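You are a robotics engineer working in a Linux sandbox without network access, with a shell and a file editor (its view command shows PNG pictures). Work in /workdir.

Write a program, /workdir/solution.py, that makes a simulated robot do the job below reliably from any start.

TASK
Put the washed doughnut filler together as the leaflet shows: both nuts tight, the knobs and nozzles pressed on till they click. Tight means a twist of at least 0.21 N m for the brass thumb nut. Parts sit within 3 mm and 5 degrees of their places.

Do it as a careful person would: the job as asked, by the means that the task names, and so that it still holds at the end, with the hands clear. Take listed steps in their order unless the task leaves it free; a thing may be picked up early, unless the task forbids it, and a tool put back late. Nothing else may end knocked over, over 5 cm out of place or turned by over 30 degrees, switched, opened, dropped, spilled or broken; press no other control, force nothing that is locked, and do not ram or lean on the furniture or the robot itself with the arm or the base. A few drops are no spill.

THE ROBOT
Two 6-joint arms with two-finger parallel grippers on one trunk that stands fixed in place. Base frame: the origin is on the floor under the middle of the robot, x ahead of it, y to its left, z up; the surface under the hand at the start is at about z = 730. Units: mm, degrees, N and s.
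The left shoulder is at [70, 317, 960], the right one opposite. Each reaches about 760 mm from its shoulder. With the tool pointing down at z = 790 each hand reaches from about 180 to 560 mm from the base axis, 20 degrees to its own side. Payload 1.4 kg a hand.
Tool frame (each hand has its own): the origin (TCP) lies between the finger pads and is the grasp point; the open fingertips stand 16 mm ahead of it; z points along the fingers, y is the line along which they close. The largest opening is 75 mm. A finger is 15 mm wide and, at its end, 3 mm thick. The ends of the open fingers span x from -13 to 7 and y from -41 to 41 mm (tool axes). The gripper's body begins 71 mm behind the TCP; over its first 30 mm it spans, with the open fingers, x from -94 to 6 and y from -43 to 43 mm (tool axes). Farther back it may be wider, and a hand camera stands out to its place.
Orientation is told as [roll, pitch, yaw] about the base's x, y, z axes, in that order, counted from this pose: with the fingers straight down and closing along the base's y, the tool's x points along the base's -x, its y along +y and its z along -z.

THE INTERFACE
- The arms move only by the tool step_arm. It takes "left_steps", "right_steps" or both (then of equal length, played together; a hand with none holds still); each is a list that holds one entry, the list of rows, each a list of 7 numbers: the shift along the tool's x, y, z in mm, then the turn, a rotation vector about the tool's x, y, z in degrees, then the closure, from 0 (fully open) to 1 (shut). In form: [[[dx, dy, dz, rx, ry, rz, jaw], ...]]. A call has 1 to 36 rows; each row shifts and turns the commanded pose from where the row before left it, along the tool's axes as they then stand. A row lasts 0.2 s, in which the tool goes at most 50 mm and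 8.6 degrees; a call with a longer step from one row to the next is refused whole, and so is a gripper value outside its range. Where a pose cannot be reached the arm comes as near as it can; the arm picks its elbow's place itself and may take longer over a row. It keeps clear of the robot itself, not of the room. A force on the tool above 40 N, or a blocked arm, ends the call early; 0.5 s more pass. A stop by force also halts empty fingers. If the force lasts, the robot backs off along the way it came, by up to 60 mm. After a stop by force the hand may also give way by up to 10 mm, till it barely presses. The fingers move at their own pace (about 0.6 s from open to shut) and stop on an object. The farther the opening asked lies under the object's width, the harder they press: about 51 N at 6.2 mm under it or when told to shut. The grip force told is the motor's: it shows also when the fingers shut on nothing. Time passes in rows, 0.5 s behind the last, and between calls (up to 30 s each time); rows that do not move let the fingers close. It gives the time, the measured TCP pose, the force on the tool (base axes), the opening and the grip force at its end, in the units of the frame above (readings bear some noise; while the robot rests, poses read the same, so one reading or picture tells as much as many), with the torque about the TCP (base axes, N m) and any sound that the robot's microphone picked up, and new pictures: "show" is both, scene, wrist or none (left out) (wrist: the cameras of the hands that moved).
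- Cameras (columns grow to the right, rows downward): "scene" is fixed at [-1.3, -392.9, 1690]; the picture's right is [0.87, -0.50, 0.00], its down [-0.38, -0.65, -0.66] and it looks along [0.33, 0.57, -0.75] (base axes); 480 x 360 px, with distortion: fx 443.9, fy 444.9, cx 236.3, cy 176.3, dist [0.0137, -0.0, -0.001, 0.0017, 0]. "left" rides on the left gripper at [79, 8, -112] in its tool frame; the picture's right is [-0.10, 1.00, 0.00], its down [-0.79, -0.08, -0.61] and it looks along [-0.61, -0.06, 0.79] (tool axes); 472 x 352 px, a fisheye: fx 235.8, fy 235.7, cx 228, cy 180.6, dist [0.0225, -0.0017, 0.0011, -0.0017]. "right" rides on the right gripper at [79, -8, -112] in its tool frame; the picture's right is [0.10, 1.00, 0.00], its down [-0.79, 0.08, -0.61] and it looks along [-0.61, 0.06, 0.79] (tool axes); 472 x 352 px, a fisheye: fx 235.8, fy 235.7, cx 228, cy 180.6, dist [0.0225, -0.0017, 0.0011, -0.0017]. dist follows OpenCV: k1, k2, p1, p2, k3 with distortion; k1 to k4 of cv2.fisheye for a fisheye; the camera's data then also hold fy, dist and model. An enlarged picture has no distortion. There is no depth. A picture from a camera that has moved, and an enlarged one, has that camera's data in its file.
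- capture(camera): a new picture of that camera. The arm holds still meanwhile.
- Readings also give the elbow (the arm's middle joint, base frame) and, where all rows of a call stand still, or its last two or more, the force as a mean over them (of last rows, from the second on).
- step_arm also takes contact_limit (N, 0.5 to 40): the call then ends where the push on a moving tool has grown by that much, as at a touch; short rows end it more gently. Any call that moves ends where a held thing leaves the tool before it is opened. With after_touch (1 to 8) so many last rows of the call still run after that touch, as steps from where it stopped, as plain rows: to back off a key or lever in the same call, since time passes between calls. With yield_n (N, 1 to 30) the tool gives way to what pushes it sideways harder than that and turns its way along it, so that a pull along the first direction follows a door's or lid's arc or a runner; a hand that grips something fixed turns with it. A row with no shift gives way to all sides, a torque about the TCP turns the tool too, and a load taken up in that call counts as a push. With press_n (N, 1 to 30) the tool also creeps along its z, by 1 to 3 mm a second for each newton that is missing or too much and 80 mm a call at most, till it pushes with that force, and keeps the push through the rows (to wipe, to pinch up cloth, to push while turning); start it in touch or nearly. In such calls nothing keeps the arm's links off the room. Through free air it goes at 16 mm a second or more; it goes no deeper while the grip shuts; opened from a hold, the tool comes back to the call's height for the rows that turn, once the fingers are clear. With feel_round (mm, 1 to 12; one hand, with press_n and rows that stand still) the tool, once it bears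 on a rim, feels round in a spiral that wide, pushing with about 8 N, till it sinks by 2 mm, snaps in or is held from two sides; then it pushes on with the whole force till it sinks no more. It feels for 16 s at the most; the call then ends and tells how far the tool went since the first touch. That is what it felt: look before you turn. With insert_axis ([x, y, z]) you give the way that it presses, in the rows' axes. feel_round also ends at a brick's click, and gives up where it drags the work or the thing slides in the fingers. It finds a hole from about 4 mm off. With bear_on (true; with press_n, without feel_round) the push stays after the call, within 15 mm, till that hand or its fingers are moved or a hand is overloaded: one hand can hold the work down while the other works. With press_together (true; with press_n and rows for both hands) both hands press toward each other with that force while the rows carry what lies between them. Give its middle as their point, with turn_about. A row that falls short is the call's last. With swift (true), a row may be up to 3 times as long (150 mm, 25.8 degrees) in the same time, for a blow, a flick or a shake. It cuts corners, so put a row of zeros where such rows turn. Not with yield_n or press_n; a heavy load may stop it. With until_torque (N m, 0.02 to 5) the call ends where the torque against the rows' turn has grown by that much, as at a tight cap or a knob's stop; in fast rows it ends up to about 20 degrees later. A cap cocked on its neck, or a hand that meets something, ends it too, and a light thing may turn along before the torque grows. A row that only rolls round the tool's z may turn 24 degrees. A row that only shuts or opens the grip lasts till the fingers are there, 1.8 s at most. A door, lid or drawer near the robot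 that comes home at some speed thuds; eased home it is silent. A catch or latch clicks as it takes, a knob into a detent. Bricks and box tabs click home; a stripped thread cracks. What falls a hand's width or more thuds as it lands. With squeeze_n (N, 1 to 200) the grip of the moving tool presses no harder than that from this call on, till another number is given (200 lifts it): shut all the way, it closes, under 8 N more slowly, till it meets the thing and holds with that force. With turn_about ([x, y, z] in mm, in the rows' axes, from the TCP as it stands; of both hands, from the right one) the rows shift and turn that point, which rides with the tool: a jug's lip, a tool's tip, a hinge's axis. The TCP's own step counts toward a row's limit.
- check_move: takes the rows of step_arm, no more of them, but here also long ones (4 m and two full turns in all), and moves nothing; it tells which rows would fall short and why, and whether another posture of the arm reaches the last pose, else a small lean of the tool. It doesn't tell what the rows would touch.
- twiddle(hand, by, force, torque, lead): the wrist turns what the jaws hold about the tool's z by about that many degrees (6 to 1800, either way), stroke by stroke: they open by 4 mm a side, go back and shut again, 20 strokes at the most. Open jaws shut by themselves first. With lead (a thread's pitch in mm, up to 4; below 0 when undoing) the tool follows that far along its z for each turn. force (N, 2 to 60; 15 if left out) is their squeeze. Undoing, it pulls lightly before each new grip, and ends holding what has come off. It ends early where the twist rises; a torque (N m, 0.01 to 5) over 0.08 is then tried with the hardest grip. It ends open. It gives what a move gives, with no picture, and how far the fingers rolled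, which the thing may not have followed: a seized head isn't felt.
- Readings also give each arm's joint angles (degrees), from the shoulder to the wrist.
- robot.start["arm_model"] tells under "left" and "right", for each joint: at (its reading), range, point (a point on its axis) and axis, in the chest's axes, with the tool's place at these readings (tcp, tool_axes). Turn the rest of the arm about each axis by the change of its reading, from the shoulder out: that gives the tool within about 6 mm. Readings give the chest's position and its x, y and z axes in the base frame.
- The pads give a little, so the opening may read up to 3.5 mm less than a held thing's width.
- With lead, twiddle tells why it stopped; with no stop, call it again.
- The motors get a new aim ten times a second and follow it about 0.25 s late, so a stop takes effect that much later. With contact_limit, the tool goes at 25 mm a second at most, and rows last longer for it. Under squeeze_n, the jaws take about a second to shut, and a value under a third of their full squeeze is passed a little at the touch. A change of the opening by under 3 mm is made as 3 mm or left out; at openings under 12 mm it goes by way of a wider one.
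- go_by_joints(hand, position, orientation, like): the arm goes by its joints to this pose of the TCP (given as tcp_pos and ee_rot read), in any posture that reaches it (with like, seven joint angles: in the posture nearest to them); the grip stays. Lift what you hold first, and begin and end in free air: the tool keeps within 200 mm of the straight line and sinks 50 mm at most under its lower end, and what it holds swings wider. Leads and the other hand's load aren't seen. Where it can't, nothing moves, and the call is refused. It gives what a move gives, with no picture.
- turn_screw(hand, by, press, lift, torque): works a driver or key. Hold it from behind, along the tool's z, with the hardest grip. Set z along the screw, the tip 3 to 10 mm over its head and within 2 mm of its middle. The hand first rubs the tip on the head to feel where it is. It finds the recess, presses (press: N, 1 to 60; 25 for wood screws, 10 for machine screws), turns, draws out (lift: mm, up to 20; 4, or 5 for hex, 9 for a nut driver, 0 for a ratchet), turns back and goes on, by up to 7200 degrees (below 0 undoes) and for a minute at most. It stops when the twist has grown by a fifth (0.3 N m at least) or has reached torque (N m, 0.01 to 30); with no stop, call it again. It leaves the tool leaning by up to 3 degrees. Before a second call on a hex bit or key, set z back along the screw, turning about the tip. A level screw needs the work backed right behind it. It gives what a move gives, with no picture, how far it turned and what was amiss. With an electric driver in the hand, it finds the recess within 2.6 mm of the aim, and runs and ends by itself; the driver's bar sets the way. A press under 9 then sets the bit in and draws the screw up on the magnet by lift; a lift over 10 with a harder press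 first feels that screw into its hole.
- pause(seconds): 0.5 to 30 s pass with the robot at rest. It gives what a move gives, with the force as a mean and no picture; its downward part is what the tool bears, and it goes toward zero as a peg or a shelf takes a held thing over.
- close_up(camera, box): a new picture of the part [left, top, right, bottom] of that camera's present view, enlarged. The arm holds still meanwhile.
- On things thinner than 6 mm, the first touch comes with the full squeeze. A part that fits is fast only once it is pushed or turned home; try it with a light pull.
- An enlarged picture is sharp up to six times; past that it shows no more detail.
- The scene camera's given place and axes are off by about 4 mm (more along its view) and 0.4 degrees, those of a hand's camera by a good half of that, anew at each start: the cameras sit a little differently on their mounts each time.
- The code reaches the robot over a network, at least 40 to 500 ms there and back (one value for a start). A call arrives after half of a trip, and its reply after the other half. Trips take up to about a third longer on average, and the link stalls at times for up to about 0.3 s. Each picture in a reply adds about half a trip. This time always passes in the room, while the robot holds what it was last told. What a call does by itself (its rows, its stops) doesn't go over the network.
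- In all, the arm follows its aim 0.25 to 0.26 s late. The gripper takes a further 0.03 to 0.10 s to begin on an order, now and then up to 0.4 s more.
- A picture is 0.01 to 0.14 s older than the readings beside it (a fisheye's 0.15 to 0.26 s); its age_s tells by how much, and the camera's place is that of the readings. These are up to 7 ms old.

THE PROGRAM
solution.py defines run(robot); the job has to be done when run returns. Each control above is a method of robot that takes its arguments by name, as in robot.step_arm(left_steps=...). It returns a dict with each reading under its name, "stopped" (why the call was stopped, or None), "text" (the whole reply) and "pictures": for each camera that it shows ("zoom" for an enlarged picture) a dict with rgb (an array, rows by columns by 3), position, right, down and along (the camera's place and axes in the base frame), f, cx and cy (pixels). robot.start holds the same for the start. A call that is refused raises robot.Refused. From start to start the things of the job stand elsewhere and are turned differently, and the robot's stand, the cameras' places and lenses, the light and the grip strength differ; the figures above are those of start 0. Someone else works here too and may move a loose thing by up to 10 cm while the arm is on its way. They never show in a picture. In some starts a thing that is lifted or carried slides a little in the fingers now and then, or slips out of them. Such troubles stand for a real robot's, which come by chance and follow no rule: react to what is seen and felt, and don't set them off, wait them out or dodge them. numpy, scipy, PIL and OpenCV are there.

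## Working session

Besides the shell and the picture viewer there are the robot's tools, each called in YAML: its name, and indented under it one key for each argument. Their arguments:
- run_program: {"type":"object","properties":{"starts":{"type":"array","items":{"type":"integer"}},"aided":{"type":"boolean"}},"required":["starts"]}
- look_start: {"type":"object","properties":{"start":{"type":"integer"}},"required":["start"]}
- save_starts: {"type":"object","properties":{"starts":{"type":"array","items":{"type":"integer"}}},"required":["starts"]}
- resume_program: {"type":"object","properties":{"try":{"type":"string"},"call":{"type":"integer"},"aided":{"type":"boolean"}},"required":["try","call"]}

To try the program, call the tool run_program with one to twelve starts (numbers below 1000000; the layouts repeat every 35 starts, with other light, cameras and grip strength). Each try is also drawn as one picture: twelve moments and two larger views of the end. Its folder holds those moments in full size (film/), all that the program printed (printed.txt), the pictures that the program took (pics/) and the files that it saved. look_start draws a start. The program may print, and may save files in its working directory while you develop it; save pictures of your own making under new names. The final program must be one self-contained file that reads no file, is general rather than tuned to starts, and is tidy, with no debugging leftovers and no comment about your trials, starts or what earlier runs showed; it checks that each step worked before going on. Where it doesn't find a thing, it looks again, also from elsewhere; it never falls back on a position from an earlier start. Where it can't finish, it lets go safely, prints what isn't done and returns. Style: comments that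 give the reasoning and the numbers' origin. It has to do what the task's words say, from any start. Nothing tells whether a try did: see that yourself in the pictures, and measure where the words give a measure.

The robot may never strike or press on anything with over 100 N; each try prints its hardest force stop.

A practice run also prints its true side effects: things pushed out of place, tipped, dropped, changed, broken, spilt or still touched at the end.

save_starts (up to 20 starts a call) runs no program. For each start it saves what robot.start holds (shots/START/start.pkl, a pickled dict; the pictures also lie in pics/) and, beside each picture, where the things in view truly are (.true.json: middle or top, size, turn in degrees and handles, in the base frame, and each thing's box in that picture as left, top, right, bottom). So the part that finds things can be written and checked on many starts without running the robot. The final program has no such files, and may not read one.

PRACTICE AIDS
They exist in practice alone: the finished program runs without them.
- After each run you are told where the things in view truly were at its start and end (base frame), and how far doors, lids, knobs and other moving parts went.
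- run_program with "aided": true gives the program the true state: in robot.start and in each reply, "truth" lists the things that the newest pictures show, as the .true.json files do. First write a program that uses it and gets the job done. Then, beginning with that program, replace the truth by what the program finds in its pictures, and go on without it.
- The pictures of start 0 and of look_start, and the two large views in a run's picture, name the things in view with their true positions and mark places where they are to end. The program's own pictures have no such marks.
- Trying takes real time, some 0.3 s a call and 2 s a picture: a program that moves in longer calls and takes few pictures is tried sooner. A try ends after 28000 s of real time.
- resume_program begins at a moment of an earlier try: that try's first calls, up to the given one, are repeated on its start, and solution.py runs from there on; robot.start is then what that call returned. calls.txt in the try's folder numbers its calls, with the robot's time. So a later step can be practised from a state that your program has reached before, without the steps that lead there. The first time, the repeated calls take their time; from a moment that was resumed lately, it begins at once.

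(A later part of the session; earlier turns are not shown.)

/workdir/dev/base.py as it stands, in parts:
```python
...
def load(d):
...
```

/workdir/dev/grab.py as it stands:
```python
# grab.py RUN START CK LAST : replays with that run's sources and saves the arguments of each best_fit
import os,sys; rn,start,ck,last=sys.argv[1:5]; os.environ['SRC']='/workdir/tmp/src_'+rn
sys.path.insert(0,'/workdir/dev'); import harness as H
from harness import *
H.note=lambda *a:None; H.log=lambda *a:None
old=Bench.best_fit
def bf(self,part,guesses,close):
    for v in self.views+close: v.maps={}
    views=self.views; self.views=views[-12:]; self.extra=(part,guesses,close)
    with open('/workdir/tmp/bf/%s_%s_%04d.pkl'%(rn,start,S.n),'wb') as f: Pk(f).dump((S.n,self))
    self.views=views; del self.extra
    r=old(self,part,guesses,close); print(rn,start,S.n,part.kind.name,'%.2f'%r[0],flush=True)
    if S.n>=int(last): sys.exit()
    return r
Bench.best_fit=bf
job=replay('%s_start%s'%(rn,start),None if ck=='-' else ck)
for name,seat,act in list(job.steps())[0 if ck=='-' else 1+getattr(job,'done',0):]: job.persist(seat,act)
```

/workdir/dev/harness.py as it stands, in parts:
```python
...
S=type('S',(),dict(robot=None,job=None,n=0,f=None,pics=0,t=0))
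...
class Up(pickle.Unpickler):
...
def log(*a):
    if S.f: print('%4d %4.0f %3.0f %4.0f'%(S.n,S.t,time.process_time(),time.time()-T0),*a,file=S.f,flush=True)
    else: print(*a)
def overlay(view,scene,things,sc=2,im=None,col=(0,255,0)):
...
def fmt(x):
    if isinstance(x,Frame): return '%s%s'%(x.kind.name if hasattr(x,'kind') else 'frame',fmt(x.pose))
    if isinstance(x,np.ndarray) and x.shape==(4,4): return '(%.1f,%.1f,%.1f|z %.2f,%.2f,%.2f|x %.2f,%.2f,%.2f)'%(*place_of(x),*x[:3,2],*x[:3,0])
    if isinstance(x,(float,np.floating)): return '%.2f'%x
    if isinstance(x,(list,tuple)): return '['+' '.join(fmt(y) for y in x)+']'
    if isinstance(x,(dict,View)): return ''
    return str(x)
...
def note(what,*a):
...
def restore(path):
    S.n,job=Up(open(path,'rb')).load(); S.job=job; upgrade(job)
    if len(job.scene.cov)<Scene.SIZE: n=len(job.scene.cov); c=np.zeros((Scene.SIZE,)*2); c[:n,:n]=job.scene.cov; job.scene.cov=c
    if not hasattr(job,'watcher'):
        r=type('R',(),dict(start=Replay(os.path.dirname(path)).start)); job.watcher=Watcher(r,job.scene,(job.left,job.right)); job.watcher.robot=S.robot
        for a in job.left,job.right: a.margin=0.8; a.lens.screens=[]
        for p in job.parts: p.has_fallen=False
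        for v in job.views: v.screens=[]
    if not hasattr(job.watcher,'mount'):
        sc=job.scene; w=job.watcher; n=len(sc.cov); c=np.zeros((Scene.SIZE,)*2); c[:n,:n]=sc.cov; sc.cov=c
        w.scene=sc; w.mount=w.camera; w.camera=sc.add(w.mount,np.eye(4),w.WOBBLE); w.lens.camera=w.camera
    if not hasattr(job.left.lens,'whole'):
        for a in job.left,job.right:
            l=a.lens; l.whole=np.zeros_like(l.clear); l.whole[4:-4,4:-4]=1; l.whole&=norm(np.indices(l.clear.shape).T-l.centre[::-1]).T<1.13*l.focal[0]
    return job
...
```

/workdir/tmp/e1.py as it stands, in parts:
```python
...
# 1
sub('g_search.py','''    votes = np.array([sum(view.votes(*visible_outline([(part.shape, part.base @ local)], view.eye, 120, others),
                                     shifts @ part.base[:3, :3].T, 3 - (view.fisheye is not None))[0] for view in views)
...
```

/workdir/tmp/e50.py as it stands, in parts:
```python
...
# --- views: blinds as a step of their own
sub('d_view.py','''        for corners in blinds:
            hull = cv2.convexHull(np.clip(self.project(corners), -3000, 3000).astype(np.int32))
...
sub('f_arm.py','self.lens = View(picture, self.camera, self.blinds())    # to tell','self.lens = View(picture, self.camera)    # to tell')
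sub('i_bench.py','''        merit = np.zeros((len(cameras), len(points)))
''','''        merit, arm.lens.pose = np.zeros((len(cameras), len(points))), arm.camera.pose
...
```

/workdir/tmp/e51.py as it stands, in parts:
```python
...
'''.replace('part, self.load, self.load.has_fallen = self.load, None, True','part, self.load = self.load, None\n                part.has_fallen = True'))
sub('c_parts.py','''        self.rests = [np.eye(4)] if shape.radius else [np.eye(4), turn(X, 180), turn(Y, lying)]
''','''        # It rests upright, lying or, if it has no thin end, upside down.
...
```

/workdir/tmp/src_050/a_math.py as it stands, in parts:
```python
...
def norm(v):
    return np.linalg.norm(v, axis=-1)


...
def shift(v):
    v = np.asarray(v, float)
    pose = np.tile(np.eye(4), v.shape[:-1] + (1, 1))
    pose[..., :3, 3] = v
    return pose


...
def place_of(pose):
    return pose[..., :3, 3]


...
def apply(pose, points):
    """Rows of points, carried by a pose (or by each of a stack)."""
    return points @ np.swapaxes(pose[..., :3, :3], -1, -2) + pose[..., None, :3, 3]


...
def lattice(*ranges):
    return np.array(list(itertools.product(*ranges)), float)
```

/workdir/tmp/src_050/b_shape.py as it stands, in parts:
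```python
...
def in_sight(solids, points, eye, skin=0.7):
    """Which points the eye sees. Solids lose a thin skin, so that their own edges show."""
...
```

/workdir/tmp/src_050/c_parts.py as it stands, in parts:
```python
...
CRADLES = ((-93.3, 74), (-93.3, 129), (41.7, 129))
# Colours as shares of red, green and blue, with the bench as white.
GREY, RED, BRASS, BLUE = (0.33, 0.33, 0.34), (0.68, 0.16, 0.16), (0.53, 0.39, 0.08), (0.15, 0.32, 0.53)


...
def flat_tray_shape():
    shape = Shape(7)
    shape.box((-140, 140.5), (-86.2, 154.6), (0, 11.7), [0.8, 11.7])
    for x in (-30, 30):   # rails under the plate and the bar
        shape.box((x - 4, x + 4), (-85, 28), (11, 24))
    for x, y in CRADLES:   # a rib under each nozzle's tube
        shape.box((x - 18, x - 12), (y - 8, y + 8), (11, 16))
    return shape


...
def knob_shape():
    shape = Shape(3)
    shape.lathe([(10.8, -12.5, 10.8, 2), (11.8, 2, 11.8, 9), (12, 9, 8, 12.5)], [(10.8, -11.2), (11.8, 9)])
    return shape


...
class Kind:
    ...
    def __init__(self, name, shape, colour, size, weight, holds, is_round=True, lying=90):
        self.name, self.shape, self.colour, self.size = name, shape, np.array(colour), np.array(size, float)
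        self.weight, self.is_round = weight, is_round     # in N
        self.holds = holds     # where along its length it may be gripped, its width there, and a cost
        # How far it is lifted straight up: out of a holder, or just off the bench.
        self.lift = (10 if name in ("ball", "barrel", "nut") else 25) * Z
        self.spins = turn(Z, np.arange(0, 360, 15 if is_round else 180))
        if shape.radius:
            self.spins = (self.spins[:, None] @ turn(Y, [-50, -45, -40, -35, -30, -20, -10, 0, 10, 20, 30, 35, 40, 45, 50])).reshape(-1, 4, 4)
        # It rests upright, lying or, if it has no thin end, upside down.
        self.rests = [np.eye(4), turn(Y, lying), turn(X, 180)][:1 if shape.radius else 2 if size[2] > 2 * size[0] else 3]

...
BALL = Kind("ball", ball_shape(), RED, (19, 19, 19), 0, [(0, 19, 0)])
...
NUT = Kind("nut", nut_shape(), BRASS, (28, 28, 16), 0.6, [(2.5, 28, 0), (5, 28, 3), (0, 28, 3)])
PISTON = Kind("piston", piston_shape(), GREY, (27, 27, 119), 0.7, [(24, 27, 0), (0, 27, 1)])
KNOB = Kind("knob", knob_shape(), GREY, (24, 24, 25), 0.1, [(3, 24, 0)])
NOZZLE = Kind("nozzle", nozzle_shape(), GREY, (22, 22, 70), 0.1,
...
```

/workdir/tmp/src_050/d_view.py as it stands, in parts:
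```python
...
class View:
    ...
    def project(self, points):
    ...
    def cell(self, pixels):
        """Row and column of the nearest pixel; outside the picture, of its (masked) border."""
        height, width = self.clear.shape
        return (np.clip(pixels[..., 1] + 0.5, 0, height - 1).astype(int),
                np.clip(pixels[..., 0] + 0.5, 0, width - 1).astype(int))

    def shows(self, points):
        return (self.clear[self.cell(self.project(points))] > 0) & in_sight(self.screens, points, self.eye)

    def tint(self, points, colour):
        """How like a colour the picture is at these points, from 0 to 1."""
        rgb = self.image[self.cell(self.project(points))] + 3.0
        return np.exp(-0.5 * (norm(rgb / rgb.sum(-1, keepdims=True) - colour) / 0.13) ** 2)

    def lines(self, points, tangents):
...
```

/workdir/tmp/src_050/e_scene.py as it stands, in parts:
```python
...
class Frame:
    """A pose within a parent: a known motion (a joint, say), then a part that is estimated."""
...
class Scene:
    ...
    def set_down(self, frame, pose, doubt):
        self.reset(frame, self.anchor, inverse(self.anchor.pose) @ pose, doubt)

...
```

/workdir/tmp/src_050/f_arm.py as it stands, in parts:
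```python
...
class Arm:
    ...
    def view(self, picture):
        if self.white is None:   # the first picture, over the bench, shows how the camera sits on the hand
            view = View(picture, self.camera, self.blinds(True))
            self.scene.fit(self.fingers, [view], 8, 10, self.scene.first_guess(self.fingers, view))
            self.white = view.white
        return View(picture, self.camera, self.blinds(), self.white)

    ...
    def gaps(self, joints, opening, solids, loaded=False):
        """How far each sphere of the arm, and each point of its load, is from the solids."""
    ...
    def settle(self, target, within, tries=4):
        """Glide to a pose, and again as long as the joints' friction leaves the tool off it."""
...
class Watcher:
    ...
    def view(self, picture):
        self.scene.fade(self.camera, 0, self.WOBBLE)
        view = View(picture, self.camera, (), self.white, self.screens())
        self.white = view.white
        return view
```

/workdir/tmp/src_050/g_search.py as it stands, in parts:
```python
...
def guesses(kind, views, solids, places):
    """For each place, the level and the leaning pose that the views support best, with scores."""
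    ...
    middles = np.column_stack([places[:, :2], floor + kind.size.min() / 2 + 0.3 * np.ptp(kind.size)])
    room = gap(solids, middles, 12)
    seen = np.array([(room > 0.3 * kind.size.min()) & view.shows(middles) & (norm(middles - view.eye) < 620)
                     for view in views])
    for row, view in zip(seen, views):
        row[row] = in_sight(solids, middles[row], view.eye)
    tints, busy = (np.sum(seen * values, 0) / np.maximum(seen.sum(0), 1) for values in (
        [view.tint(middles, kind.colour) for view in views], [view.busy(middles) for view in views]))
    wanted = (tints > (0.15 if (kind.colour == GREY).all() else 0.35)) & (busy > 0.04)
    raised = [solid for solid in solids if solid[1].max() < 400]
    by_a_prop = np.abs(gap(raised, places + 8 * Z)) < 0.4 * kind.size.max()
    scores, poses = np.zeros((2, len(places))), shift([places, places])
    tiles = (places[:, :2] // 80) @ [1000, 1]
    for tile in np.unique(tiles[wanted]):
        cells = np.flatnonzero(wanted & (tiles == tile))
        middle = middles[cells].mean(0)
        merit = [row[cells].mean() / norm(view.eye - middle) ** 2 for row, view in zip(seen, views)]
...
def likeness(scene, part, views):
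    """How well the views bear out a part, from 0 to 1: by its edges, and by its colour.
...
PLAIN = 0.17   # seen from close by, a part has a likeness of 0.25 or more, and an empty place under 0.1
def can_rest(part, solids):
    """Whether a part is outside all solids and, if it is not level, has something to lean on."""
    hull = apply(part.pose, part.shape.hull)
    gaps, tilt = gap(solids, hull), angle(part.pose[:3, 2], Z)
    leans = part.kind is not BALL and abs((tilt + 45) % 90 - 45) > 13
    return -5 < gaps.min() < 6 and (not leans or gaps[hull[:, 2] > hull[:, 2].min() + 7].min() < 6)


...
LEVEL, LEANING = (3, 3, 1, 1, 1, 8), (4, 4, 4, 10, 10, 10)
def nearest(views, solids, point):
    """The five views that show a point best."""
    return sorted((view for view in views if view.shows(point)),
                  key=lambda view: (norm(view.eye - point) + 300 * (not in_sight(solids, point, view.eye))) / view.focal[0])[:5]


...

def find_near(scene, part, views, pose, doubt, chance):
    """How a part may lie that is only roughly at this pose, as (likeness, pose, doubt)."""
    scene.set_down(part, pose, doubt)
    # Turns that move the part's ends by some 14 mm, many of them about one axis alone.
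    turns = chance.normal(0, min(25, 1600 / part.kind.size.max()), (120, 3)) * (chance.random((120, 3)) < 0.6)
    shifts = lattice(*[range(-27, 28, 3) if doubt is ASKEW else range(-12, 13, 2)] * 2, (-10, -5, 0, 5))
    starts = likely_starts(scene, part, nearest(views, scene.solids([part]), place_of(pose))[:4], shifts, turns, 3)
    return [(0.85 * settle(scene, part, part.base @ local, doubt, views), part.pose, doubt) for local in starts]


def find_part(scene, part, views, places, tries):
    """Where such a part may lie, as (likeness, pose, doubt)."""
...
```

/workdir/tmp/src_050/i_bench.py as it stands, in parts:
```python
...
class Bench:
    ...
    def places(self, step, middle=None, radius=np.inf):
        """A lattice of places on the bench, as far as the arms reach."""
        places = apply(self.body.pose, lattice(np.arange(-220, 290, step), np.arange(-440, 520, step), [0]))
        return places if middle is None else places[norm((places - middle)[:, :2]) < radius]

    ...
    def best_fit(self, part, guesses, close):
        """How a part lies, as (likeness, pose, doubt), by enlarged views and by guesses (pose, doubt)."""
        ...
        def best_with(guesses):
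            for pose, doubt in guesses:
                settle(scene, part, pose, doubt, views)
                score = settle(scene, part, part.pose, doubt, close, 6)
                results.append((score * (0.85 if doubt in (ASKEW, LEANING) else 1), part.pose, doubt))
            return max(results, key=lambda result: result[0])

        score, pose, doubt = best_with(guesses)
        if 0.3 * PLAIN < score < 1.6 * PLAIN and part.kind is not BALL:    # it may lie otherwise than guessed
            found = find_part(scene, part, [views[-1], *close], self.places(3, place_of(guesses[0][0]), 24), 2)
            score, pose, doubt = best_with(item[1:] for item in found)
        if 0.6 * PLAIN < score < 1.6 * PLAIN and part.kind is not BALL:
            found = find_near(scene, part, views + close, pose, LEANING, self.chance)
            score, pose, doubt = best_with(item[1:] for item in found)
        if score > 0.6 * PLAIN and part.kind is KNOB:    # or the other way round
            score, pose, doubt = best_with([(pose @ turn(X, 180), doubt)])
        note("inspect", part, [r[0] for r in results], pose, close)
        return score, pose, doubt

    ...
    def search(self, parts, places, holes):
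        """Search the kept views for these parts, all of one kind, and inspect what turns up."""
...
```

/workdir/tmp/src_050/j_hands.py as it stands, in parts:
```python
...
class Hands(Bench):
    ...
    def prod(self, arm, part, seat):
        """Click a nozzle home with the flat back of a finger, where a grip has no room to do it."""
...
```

```bash
cd /workdir; sed -i "s/    S.n,job=Up(open(path,'rb')).load(); S.job=job; upgrade(job)/    S.n,job=Up(open(path,'rb')).load(); S.job=job\n    if 'SRC' in os.environ: return job\n    upgrade(job)/" dev/harness.py
( python dev/grab.py 049 28 s06 687; python dev/grab.py 049 31 s01 238 ) > tmp/o1.txt 2>&1 &
(python dev/grab.py 049 77 s07 623; python dev/grab.py 046 26 s07 435; python dev/grab.py 046 77 s04 300 ) > tmp/o2.txt 2>&1
python - <<'E'
import sys; sys.path.insert(0,'dev'); from ed import sub
sub('c_parts.py','''# Colours as shares of red, green and blue, with the bench as white.
GREY, RED, BRASS, BLUE = (0.33, 0.33, 0.34), (0.68, 0.16, 0.16), (0.53, 0.39, 0.08), (0.15, 0.32, 0.53)
''','''# Colours, with the bench as a white of level 130: the shares of red, green and blue, how far
# these may stray, and the highest level. Steel mirrors what is round it, so its grey strays far.
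GREY, BLACK = ((0.33, 0.33, 0.34), 0.13, 255), ((0.33, 0.33, 0.34), 0.06, 50)
RED, BRASS = ((0.68, 0.16, 0.16), 0.13, 255), ((0.53, 0.39, 0.08), 0.13, 255)
''')
sub('c_parts.py','name, shape, np.array(colour), np.array(size, float)','name, shape, colour, np.array(size, float)')
sub('c_parts.py','knob_shape(), GREY','knob_shape(), BLACK')
sub('c_parts.py','shape.box((x - 18, x - 12), (y - 8, y + 8), (11, 16))','shape.box((x - 19, x - 11), (y - 9, y + 9), (11, 17))')
sub('d_view.py','''        rgb = self.image[self.cell(self.project(points))] + 3.0
        return np.exp(-0.5 * (norm(rgb / rgb.sum(-1, keepdims=True) - colour) / 0.13) ** 2)
''','''        rgb, (shares, stray, level) = self.image[self.cell(self.project(points))] + 3.0, colour
        too_bright = (rgb.mean(-1) - level).clip(0) / 15
        return np.exp(-0.5 * ((norm(rgb / rgb.sum(-1, keepdims=True) - shares) / stray) ** 2 + too_bright ** 2))
''')
sub('g_search.py','(0.15 if (kind.colour == GREY).all() else 0.35)','(0.15 if kind.colour is GREY else 0.35)')
sub('g_search.py','''    return -5 < gaps.min() < 6 and''','''    sunk = 7.5 if part.kind.size.max() < 30 else 5    # a small part fits into the trays' pockets, 5 mm deep
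    return -sunk < gaps.min() < 6 and''')
sub('g_search.py','''def find_near(scene, part, views, pose, doubt, chance):
    """How a part may lie that is only roughly at this pose, as (likeness, pose, doubt)."""
    scene.set_down(part, pose, doubt)
    # Turns that move the part's ends by some 14 mm, many of them about one axis alone.
    turns = chance.normal(0, min(25, 1600 / part.kind.size.max()), (120, 3)) * (chance.random((120, 3)) < 0.6)
''','''def blot(scene, part, views, point):
    """The middle of the space near a point that has a small part's colour in all views, if there is one."""
    solids, points = scene.solids([part]), point + lattice(*[range(-30, 31, 3)] * 3)
    points = points[gap(solids, points, 5) > -3]
    views = nearest(views, solids, point)
    seen = np.array([view.shows(points) & in_sight(solids, points, view.eye) for view in views]).reshape(-1, len(points))
    tinted = np.array([view.tint(points, part.kind.colour) > 0.4 for view in views]).reshape(seen.shape)
    points = points[(tinted | ~seen).all(0) & (seen.sum(0) > 1)]
    if len(points) * 3 ** 3 > 0.15 * part.kind.size.prod():    # a third of the part or more
        return np.median(points, 0)


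def find_near(scene, part, views, pose, doubt, chance, any_way=False):
    """How a part may lie that is only roughly at this pose, or at this place, as (likeness, pose, doubt)."""
    scene.set_down(part, pose, doubt)
    # Turns that move the part's ends by some 14 mm, many of them about one axis alone.
    turns = chance.normal(0, min(25, 1600 / part.kind.size.max()), (120, 3)) * (chance.random((120, 3)) < 0.6)
    if any_way:
        turns = Rotation.random(1 if part.kind is BALL else 300, chance).as_rotvec(degrees=True)
''')
sub('i_bench.py','''            return max(results, key=lambda result: result[0])

        score, pose, doubt = best_with(guesses)
        if 0.3 * PLAIN < score < 1.6 * PLAIN and part.kind is not BALL:    # it may lie otherwise than guessed
            found = find_part(scene, part, [views[-1], *close], self.places(3, place_of(guesses[0][0]), 24), 2)
            score, pose, doubt = best_with(item[1:] for item in found)
''','''            return max(results, key=lambda result: result[0])

        (score, pose, doubt), middle = best_with(guesses), place_of(guesses[0][0])
        if score < 1.6 * PLAIN:    # it may lie otherwise than guessed
            found = find_part(scene, part, [views[-1], *close], self.places(3, middle, 24), 2)
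            score, pose, doubt = best_with(item[1:] for item in found)
        if score < 1.6 * PLAIN and part.kind in (BALL, NUT, KNOB):    # or any way at all, half in a pocket
            middle = blot(scene, part, views + close, middle)
            note("blot", middle)
            if middle is not None:
                found = find_near(scene, part, views + close, shift(middle), LEANING, self.chance, True)
                score, pose, doubt = best_with(item[1:] for item in found)
''')
E
grep -n "BLUE\|GREY" src/*.py | cut -c1-100
cat > dev/bf.py <<'E'
import sys,glob,time; sys.path.insert(0,'/workdir/dev'); import harness as H
from harness import *
ims=[]
for f in sorted(sum([glob.glob('/workdir/tmp/bf/'+p+'.pkl') for p in sys.argv[2:]],[])):
    S.n,job=Up(open(f,'rb')).load(); S.job=job; part,guesses,close=job.extra; o=[]
    for v in job.views+close: v.screens=getattr(v,'screens',[])
    H.note=lambda w,*a: o.append(fmt(a[0]) if w=='blot' else fmt(a[1]) if w=='inspect' else '')
    t=time.process_time(); s,pose,doubt=job.best_fit(part,guesses,close)
    print(f.split('/')[-1][:-4],part.kind.name,'%.2f'%s,fmt(pose).split('|x')[0],'%.0fs'%(time.process_time()-t),' '.join(o).replace('0.','.')[:150],flush=True)
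    im=cv2.resize(overlay(close[0],job.scene,[Frame(None,pose,None,part.shape)],1.5),(266,266),interpolation=cv2.INTER_AREA); cv2.putText(im,'%s %.2f'%(f.split('/')[-1][4:-4],s),(3,14),0,.5,(255,255,0),1); ims.append(im)
ims+=[0*ims[0]]*(-len(ims)%6); cv2.imwrite('/workdir/tmp/'+sys.argv[1],cv2.convertScaleAbs(np.vstack([np.hstack(ims[i:i+6]) for i in range(0,len(ims),6)]),alpha=1.3)[...,::-1])
E
wait; cat tmp/o1.txt tmp/o2.txt | tr '\n' ';'; echo;  python dev/bf.py s2.png '050_212*' > tmp/o1.txt 2>&1 & python dev/bf.py s.png '050_34*'; wait; cat tmp/o1.txt
```

```text
src/c_parts.py:11:GREY, BLACK = ((0.33, 0.33, 0.34), 0.13, 255), ((0.33, 0.33, 0.34), 0.06, 50)
src/c_parts.py:169:BARREL = Kind("barrel", barrel_shape(), GREY, (36, 36, 60), 1.8, [(16, 36, 0), (0
src/c_parts.py:171:PISTON = Kind("piston", piston_shape(), GREY, (27, 27, 119), 0.7, [(24, 27, 0), (
src/c_parts.py:173:NOZZLE = Kind("nozzle", nozzle_shape(), GREY, (22, 22, 70), 0.1,
src/c_parts.py:177:             GREY, (50, 236, 12), 2.5, [(0, 50, 0), (12, 50, 1), (-12, 50, 1)], F
src/c_parts.py:180:TIPS = Kind("fingertips", tips_shape(), GREY, (14, 14, 6), 0, [])    # the shut o
src/g_search.py:87:    wanted = (tints > (0.15 if kind.colour is GREY else 0.35)) & (busy > 0.04)
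049 28 536 nut 0.47;049 28 600 nut 0.43;049 28 619 nut 0.28;049 28 649 nut 0.44;049 28 668 nut 0.35;049 28 687 nut 0.33;049 31 162 ball 0.27;049 31 185 ball 0.50;049 31 214 ball 0.00;049 31 238 ball 0.00;049 77 573 piston 0.39;049 77 600 nut 0.00;049 77 623 nut 0.48;Traceback (most recent call last):;  File "/workdir/dev/grab.py", line 17, in <module>;    for name,seat,act in list(job.steps())[0 if ck=='-' else 1+getattr(job,'done',0):]: job.persist(seat,act);                                                                                        ~~~~~~~~~~~^^^^^^^^^^;  File "/workdir/tmp/src_046/k_job.py", line 339, in persist;    return action(2.0 * count);  File "/workdir/tmp/src_046/k_job.py", line 221, in fill;    part = self.transfer(there or self.loose(seat.kind), seat, whim);  File "/workdir/tmp/src_046/k_job.py", line 124, in transfer;    self.make_room(parts, whim, shunned);    ~~~~~~~~~~~~~~^^^^^^^^^^^^^^^^^^^^^^;  File "/workdir/tmp/src_046/k_job.py", line 154, in make_room;    self.sweep(parts[self.chance.integers(len(parts))]);    ~~~~~~~~~~^^^^^^^^^^^^^^^^^^^^^^^^^^^^^^^^^^^^^^^^^;  File "/workdir/tmp/src_046/k_job.py", line 204, in sweep;    self.find_again([part]);    ~~~~~~~~~~~~~~~^^^^^^^^;  File "/workdir/tmp/src_046/k_job.py", line 105, in find_again;    self.find_parts([part.kind], middle, 140, holes);    ~~~~~~~~~~~~~~~^^^^^^^^^^^^^^^^^^^^^^^^^^^^^^^^^;  File "/workdir/tmp/src_046/i_bench.py", line 260, in find_parts;    self.search(self.lost(kind), self.places(4, middle, radius), [*holes, *self.holders(kind)]);    ~~~~~~~~~~~^^^^^^^^^^^^^^^^^^^^^^^^^^^^^^^^^^^^^^^^^^^^^^^^^^^^^^^^^^^^^^^^^^^^^^^^^^^^^^^^;  File "/workdir/tmp/src_046/i_bench.py", line 244, in search;    self.inspect(parts[0], [item[1:] for item, is_near in zip(found, near) if is_near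][:4]);    ~~~~~~~~~~~~^^^^^^^^^^^^^^^^^^^^^^^^^^^^^^^^^^^^^^^^^^^^^^^^^^^^^^^^^^^^^^^^^^^^^^^^^^^;  File "/workdir/tmp/src_046/i_bench.py", line 217, in inspect;    score, pose, doubt = self.best_fit(part, guesses, scene.kept(close, scene.things));                         ~~~~~~~~~~~~~^^^^^^^^^^^^^^^^^^^^^^^^^^^^^^^^^^^^^^^^^^^^^^^^;  File "/workdir/dev/grab.py", line 8, in bf;    for v in self.views+close: v.maps={};             ~~~~~~~~~~^~~~~~;TypeError: can only concatenate list (not "View") to list;Traceback (most recent call last):;  File "/workdir/dev/grab.py", line 17, in <module>;    for name,seat,act in list(job.steps())[0 if ck=='-' else 1+getattr(job,'done',0):]: job.persist(seat,act);                                                                                        ~~~~~~~~~~~^^^^^^^^^^;  File "/workdir/tmp/src_046/k_job.py", line 339, in persist;    return action(2.0 * count);  File "/workdir/tmp/src_046/k_job.py", line 213, in fill;    self.find_again(astray, [self.above(seat, 0)] if seat.force else []);    ~~~~~~~~~~~~~~~^^^^^^^^^^^^^^^^^^^^^^^^^^^^^^^^^^^^^^^^^^^^^^^^^^^^^;  File "/workdir/tmp/src_046/k_job.py", line 105, in find_again;    self.find_parts([part.kind], middle, 140, holes);    ~~~~~~~~~~~~~~~^^^^^^^^^^^^^^^^^^^^^^^^^^^^^^^^^;  File "/workdir/tmp/src_046/i_bench.py", line 260, in find_parts;    self.search(self.lost(kind), self.places(4, middle, radius), [*holes, *self.holders(kind)]);    ~~~~~~~~~~~^^^^^^^^^^^^^^^^^^^^^^^^^^^^^^^^^^^^^^^^^^^^^^^^^^^^^^^^^^^^^^^^^^^^^^^^^^^^^^^^;  File "/workdir/tmp/src_046/i_bench.py", line 244, in search;    self.inspect(parts[0], [item[1:] for item, is_near in zip(found, near) if is_near][:4]);    ~~~~~~~~~~~~^^^^^^^^^^^^^^^^^^^^^^^^^^^^^^^^^^^^^^^^^^^^^^^^^^^^^^^^^^^^^^^^^^^^^^^^^^^;  File "/workdir/tmp/src_046/i_bench.py",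 line 217, in inspect;    score, pose, doubt = self.best_fit(part, guesses, scene.kept(close, scene.things));                         ~~~~~~~~~~~~~^^^^^^^^^^^^^^^^^^^^^^^^^^^^^^^^^^^^^^^^^^^^^^^^;  File "/workdir/dev/grab.py", line 8, in bf;    for v in self.views+close: v.maps={};             ~~~~~~~~~~^~~~~~;TypeError: can only concatenate list (not "View") to list;
050_34_0739 knob 0.12 (436.3,521.2,759.4|z 0.40,-0.27,-0.87 11s [433.62 526.65 761.79] [.02 .01 .01 -.01 .06 .02 .00 .00 .06 .02 .00 .00 .10 .08 .12 .06 .00 .12 .09]
050_34_0743 knob 0.00 (477.0,519.9,762.1|z 0.00,-0.00,-1.00 0s None [-.00 .00]
050_34_0747 knob 0.00 (497.0,594.7,762.3|z 0.00,-0.00,-1.00 0s None [-.00 .00]
050_34_0774 knob 0.21 (452.1,244.3,868.6|z 0.99,-0.00,-0.11 11s [444.41 243.73 877.09] [-.03 .00 .01 .03 .06 .08 .00 .00 .02 -.02 .00 .00 .21 .16 .18 .19 .19 .17 .18]
050_34_0778 knob 0.09 (469.1,195.1,866.6|z 0.24,-0.97,-0.11 7s [46.05 20.94 876.85] [.03 .02 .04 .03 .09 .09 .08]
050_34_0781 knob 0.23 (418.5,395.3,746.6|z 0.01,-0.84,0.54 8s [429.94 409.2  749.67] [.23 .19 .07 -.01 .22 .20 .20 .18 .20 .20 .20 .21 .21]
050_34_0792 knob 0.02 (447.4,398.8,749.4|z 0.02,-0.91,0.42 5s [467.04 389.11 75.27] [.02 .01 .01 -.01 .00 .00 .00]
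050_34_0796 knob 0.02 (416.7,196.1,928.9|z -0.04,-0.43,0.90 5s [427.64 182.58 93.74] [.01 .02 .01 .02 .02 .00 .00 .00 .00 .00]
050_34_0800 knob 0.07 (413.2,306.2,824.4|z -0.15,0.99,0.00 7s [421.51 30.51 817.21] [-.00 .02 .00 -.02 .02 .00 -.00 .00 .07 .00 .00]
050_34_0803 knob 0.41 (449.5,279.5,878.2|z 0.93,-0.00,0.38 6s [453.72 277.64 873.12] [.06 .04 .38 .40 .41 .00]
050_34_0825 knob 0.10 (421.9,153.7,742.4|z 0.00,-0.80,-0.60 1s None [.00 .04 .01 .05 .09 .10]
050_34_0837 knob 0.24 (526.8,198.2,873.8|z 0.67,-0.01,0.74 10s [523.81 21.18 868.77] [.04 .04 .02 .02 .07 .05 -.00 .00 .24 .00 .10 .24 .00 .06 .00]
050_34_0841 knob 0.09 (423.5,150.1,746.2|z -0.01,-0.84,-0.53 2s None [.09 .07 .04 .06 .09 .08 .03 .02 .08 .09]
050_34_0882 knob 0.05 (450.8,239.1,877.7|z 0.00,-0.00,1.00 6s [444.09 232.65 871.15] [-.01 -.02 -.00 .03 .05 .02 .00 .00 .05 .05 .00 .00 .02 .02 .02]
050_34_0886 knob 0.19 (417.7,156.4,741.0|z 0.00,0.86,0.51 4s None [.16 .07 .04 .01 .18 .11 .18 .11 .19 .16 .17 .14]
050_34_0897 knob 0.05 (472.9,236.6,852.0|z -0.94,0.33,0.00 7s [447.91 235.93 88.47] [-.04 -.02 .03 .01 .05 .04 .00 .00 .05 .05 .00 .00 .01 .05 .03]
050_34_0899 knob 0.19 (458.5,255.1,872.3|z 0.99,0.00,-0.10 10s [445.67 27.61 88.14] [.01 -.03 .05 .02 .00 .00 .01 .03 .00 .00 .08 .03 .19 .14 .13 .11 .16]
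050_212_0040 ball 0.22 (405.2,642.8,739.4|z 0.00,-0.00,1.00 0s None [.22 .22]
050_212_0043 ball 0.38 (545.4,355.4,739.5|z 0.00,0.00,1.00 0s [.02 .38]
050_212_0046 ball 0.40 (565.1,451.8,739.9|z -0.00,0.00,1.00 0s [.00 .40]
050_212_0050 nut 0.38 (445.3,102.1,739.4|z 0.01,0.00,1.00 0s [.07 .06 .07 .38]
050_212_0057 nut 0.32 (311.0,155.7,737.2|z 0.00,0.01,1.00 0s [.02 .00 -.01 .32]
050_212_0065 barrel 0.46 (286.6,422.2,759.4|z -0.01,-0.01,1.00 2s [.07 .04 .00 .00 .46 .38 .10 .01 .46 .38 .10 .01]
050_212_0072 barrel 0.42 (589.3,553.6,759.7|z -0.01,0.00,1.00 1s [-.00 .02 .42 .27]
050_212_0076 barrel 0.47 (274.6,282.1,759.7|z 0.00,0.01,1.00 0s [.47 .35]
050_212_0082 barrel 0.05 (493.0,387.0,763.3|z 0.03,0.41,-0.91 2s [.00 -.00 -.01 .05 .00 .00 .00 .00 .00 .00 .00 .00]
050_212_0086 barrel 0.07 (286.9,78.9,759.7|z 0.97,-0.25,0.00 2s [.02 .02 .02 .03 .03 .05 .03 .04 .03 .07 .00 .00]
050_212_0090 barrel 0.00 (482.6,186.5,779.9|z -1.00,0.00,-0.00 1s [.00 .00 .00 .00 .00 .00 .00 -.00]
050_212_0095 ball 0.43 (563.9,456.2,739.8|z -0.00,0.00,1.00 0s [.05 .43]
050_212_0099 barrel 0.34 (586.8,556.4,760.2|z -0.01,-0.01,1.00 0s [.34 .28]
050_212_0115 ball 0.37 (565.2,454.0,739.4|z 0.00,-0.00,1.00 0s [.37]
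050_212_0118 ball 0.45 (544.9,361.9,739.2|z 0.00,-0.00,1.00 0s [.45]
```

View /workdir/tmp/s.png

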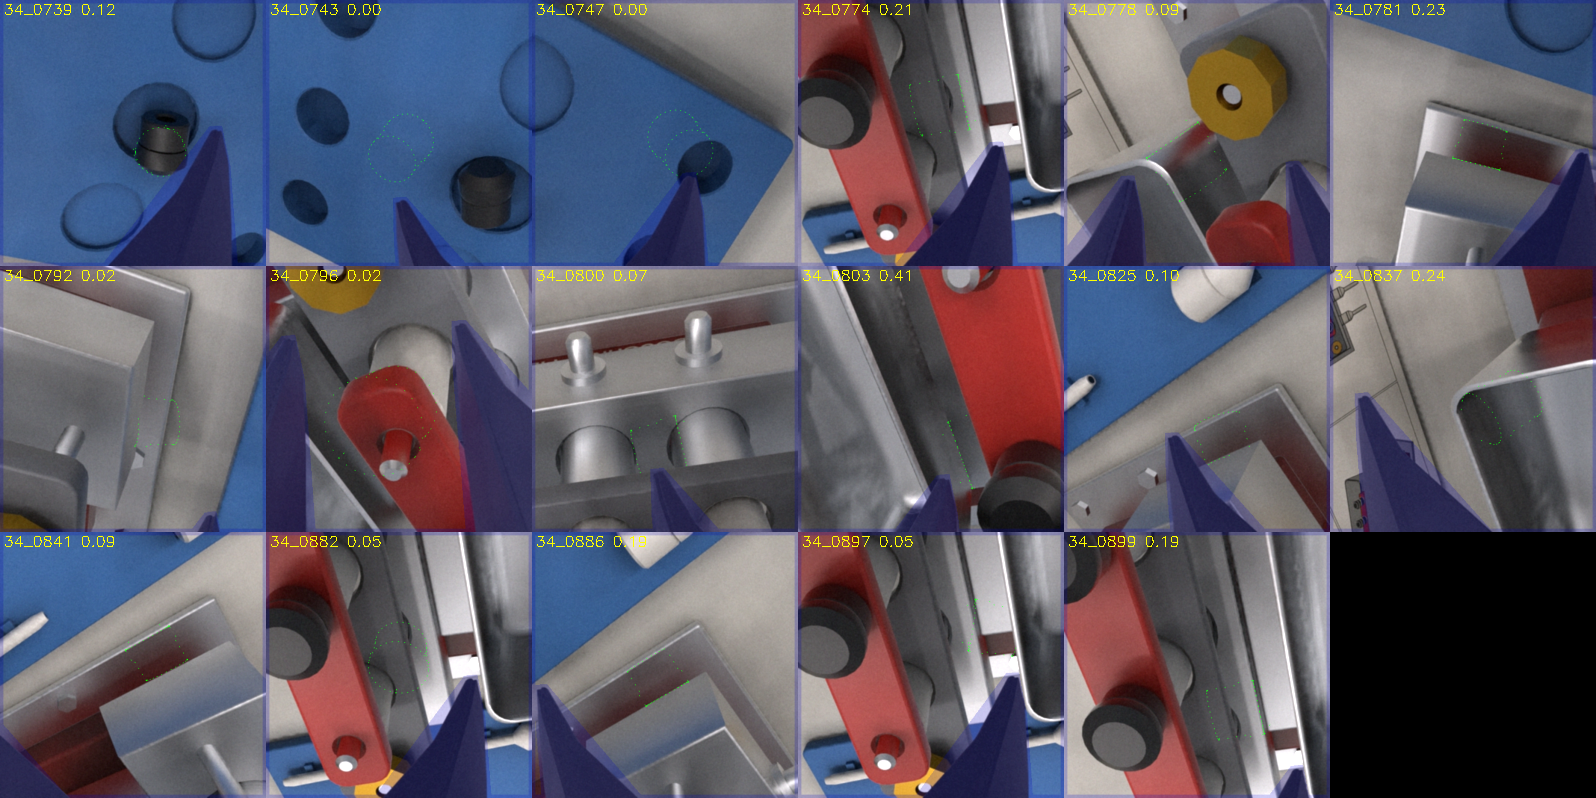

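```bash
cd /workdir; cat > tmp/t1.py <<'E'
import sys,glob,time; sys.path.insert(0,'/workdir/dev'); import harness as H
from harness import *
S.n,job=Up(open('tmp/bf/050_34_0739.pkl','rb')).load(); part,guesses,close=job.extra; sc=job.scene
rng=np.random.default_rng(1); R=[]; sol=sc.solids([part])
for i in range(150):
    p=shift(np.array([433.6,526.6,759])+rng.normal(0,2,3)); p[:3,:3]=Rotation.random(None,rng).as_matrix()
    settle(sc,part,p,LEANING,close,14); s=settle(sc,part,part.pose,LEANING,close,6)
    R.append((likeness(sc,part,close),s,part.pose,gap(sol,apply(part.pose,part.shape.hull)).min(),[likeness(sc,part,[v]) for v in close]))
R.sort(key=lambda r:-r[0])
for r in R[:8]: print(fmt(list(r)))
cv2.imwrite('tmp/s.png',np.hstack([cv2.resize(overlay(v,sc,[Frame(None,R[0][2],None,part.shape)],2),(600,600)) for v in close]+[cv2.resize(np.uint8(v.fresh*255)[...,None].repeat(3,2),(200,600)) for v in close])[...,::-1])
print([v.focal[0]/norm(v.eye-place_of(R[0][2])) for v in close],[v.grain for v in close])
E
python tmp/t1.py
```

```text
[0.31 0.31 (434.9,526.2,757.8|z -0.35,0.92,-0.20|x -0.86,-0.23,0.46) -4.93 [0.16 0.42]]
[0.29 0.29 (435.8,525.2,758.4|z 0.35,-0.93,0.03|x 0.85,0.34,0.41) -2.52 [0.32 0.21]]
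[0.26 0.26 (435.4,526.1,757.9|z -0.29,0.93,-0.21|x 0.94,0.24,-0.23) -5.15 [0.18 0.29]]
[0.24 0.24 (433.6,524.2,761.9|z 0.49,0.32,0.81|x -0.40,-0.74,0.53) -4.06 [0.11 0.27]]
[0.23 0.23 (434.3,526.3,757.8|z -0.47,0.87,-0.14|x -0.88,-0.47,-0.00) -5.03 [0.10 0.32]]
[0.22 0.22 (433.9,526.9,762.5|z 0.09,0.59,-0.81|x -0.79,0.53,0.30) -3.26 [0.25 0.17]]
[0.22 0.22 (434.6,526.2,761.9|z 0.00,-0.72,0.69|x 0.30,-0.66,-0.69) -4.11 [0.37 0.06]]
[0.21 0.21 (433.3,523.5,759.8|z -0.30,0.93,-0.23|x -0.63,-0.37,-0.68) -3.62 [0.04 0.34]]
[np.float64(3.722128686676993), np.float64(2.155600732303234)] [np.float32(1.5428239), np.float32(1.0547158)]
```

View /workdir/tmp/s.png

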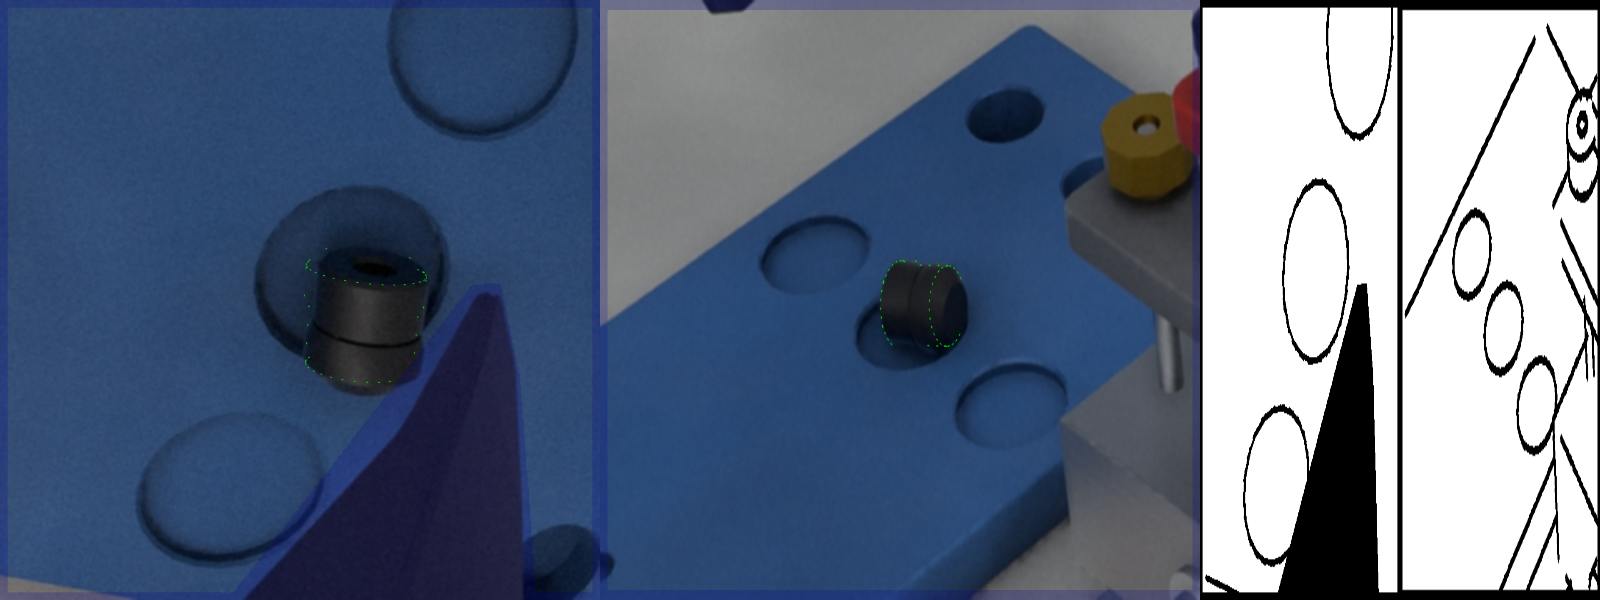

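```bash
cd /workdir; (for a in "050 206 s05 363" "050 231 s03 186" "050 231 s16 731" "050 226 s07 318" "049 24 s22 944" "049 29 s22 824" "049 35 s15 671" "050 34 - 79" "049 35 s07 321"; do python dev/grab.py $a; done) > tmp/o1.txt 2>&1 &
(for a in "050 231 - 70" "050 217 - 70" "049 30 - 80" "049 30 s07 470" "049 32 s22 899"; do python dev/grab.py $a; done) > tmp/o2.txt 2>&1; wait; cat tmp/o1.txt tmp/o2.txt | grep -v '^ ' | tr '\n' ';' | cut -c1-2000
cat > tmp/t2.py <<'E'
import sys,glob,pickle,cv2,numpy as np,re
ims=[]
for d in sorted(glob.glob('runs/050_start*'))[:12]:
    n=[int(l.split()[0]) for l in open(d+'/dev.log') if re.search(r'refit knob',l)]
    f=open(d+'/log.pkl','rb'); want=[n[0]-1,n[1]-1]
    for i in range(max(want)+2):
        _,k,r=pickle.load(f)
        if i in want and r['pictures']:
            im=cv2.imdecode(list(r['pictures'].values())[0]['rgb'],1)[...,::-1]; h,w=im.shape[:2]; im=im[h//2-h//3:h//2+h//3,w//2-h//3:w//2+h//3]
            ims.append(cv2.resize(np.clip(im*(150/np.percentile(im,75)),0,255).astype(np.uint8),(200,200),interpolation=cv2.INTER_AREA))
ims+=[0*ims[0]]*(-len(ims)%8); cv2.imwrite('tmp/s.png',np.vstack([np.hstack(ims[i:i+8]) for i in range(0,len(ims),8)]))
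E
python tmp/t2.py
```

```text
050 206 363 plate 0.49;050 231 186 barrel 0.45;050 231 731 bar 0.62;050 226 318 piston 0.39;049 24 944 nozzle 0.39;049 29 824 nozzle 0.51;049 35 671 piston 0.42;050 34 39 ball 0.30;050 34 42 ball 0.32;050 34 46 ball 0.36;050 34 49 nut 0.46;050 34 56 nut 0.50;050 34 63 barrel 0.40;050 34 70 barrel 0.49;050 34 79 barrel 0.23;049 35 321 nut 0.30;050 231 38 ball 0.48;050 231 41 ball 0.35;050 231 44 ball 0.45;050 231 47 nut 0.54;050 231 54 nut 0.26;050 231 61 barrel 0.41;050 231 68 barrel 0.42;050 231 79 barrel 0.38;050 217 39 ball 0.37;050 217 43 ball 0.20;050 217 47 ball 0.37;050 217 51 nut 0.51;050 217 58 nut 0.53;050 217 65 barrel 0.29;050 217 73 barrel 0.28;049 30 38 ball 0.31;049 30 42 ball 0.49;049 30 45 ball 0.50;049 30 48 nut 0.50;049 30 54 nut 0.44;049 30 61 barrel 0.46;049 30 70 barrel 0.38;049 30 76 barrel 0.25;049 30 344 nut 0.47;049 30 344 nut 0.47;049 30 399 nut 0.38;049 30 417 nut 0.39;049 30 433 nut 0.46;049 30 452 nut 0.31;049 30 470 nut 0.47;049 32 899 nozzle 0.49;
```

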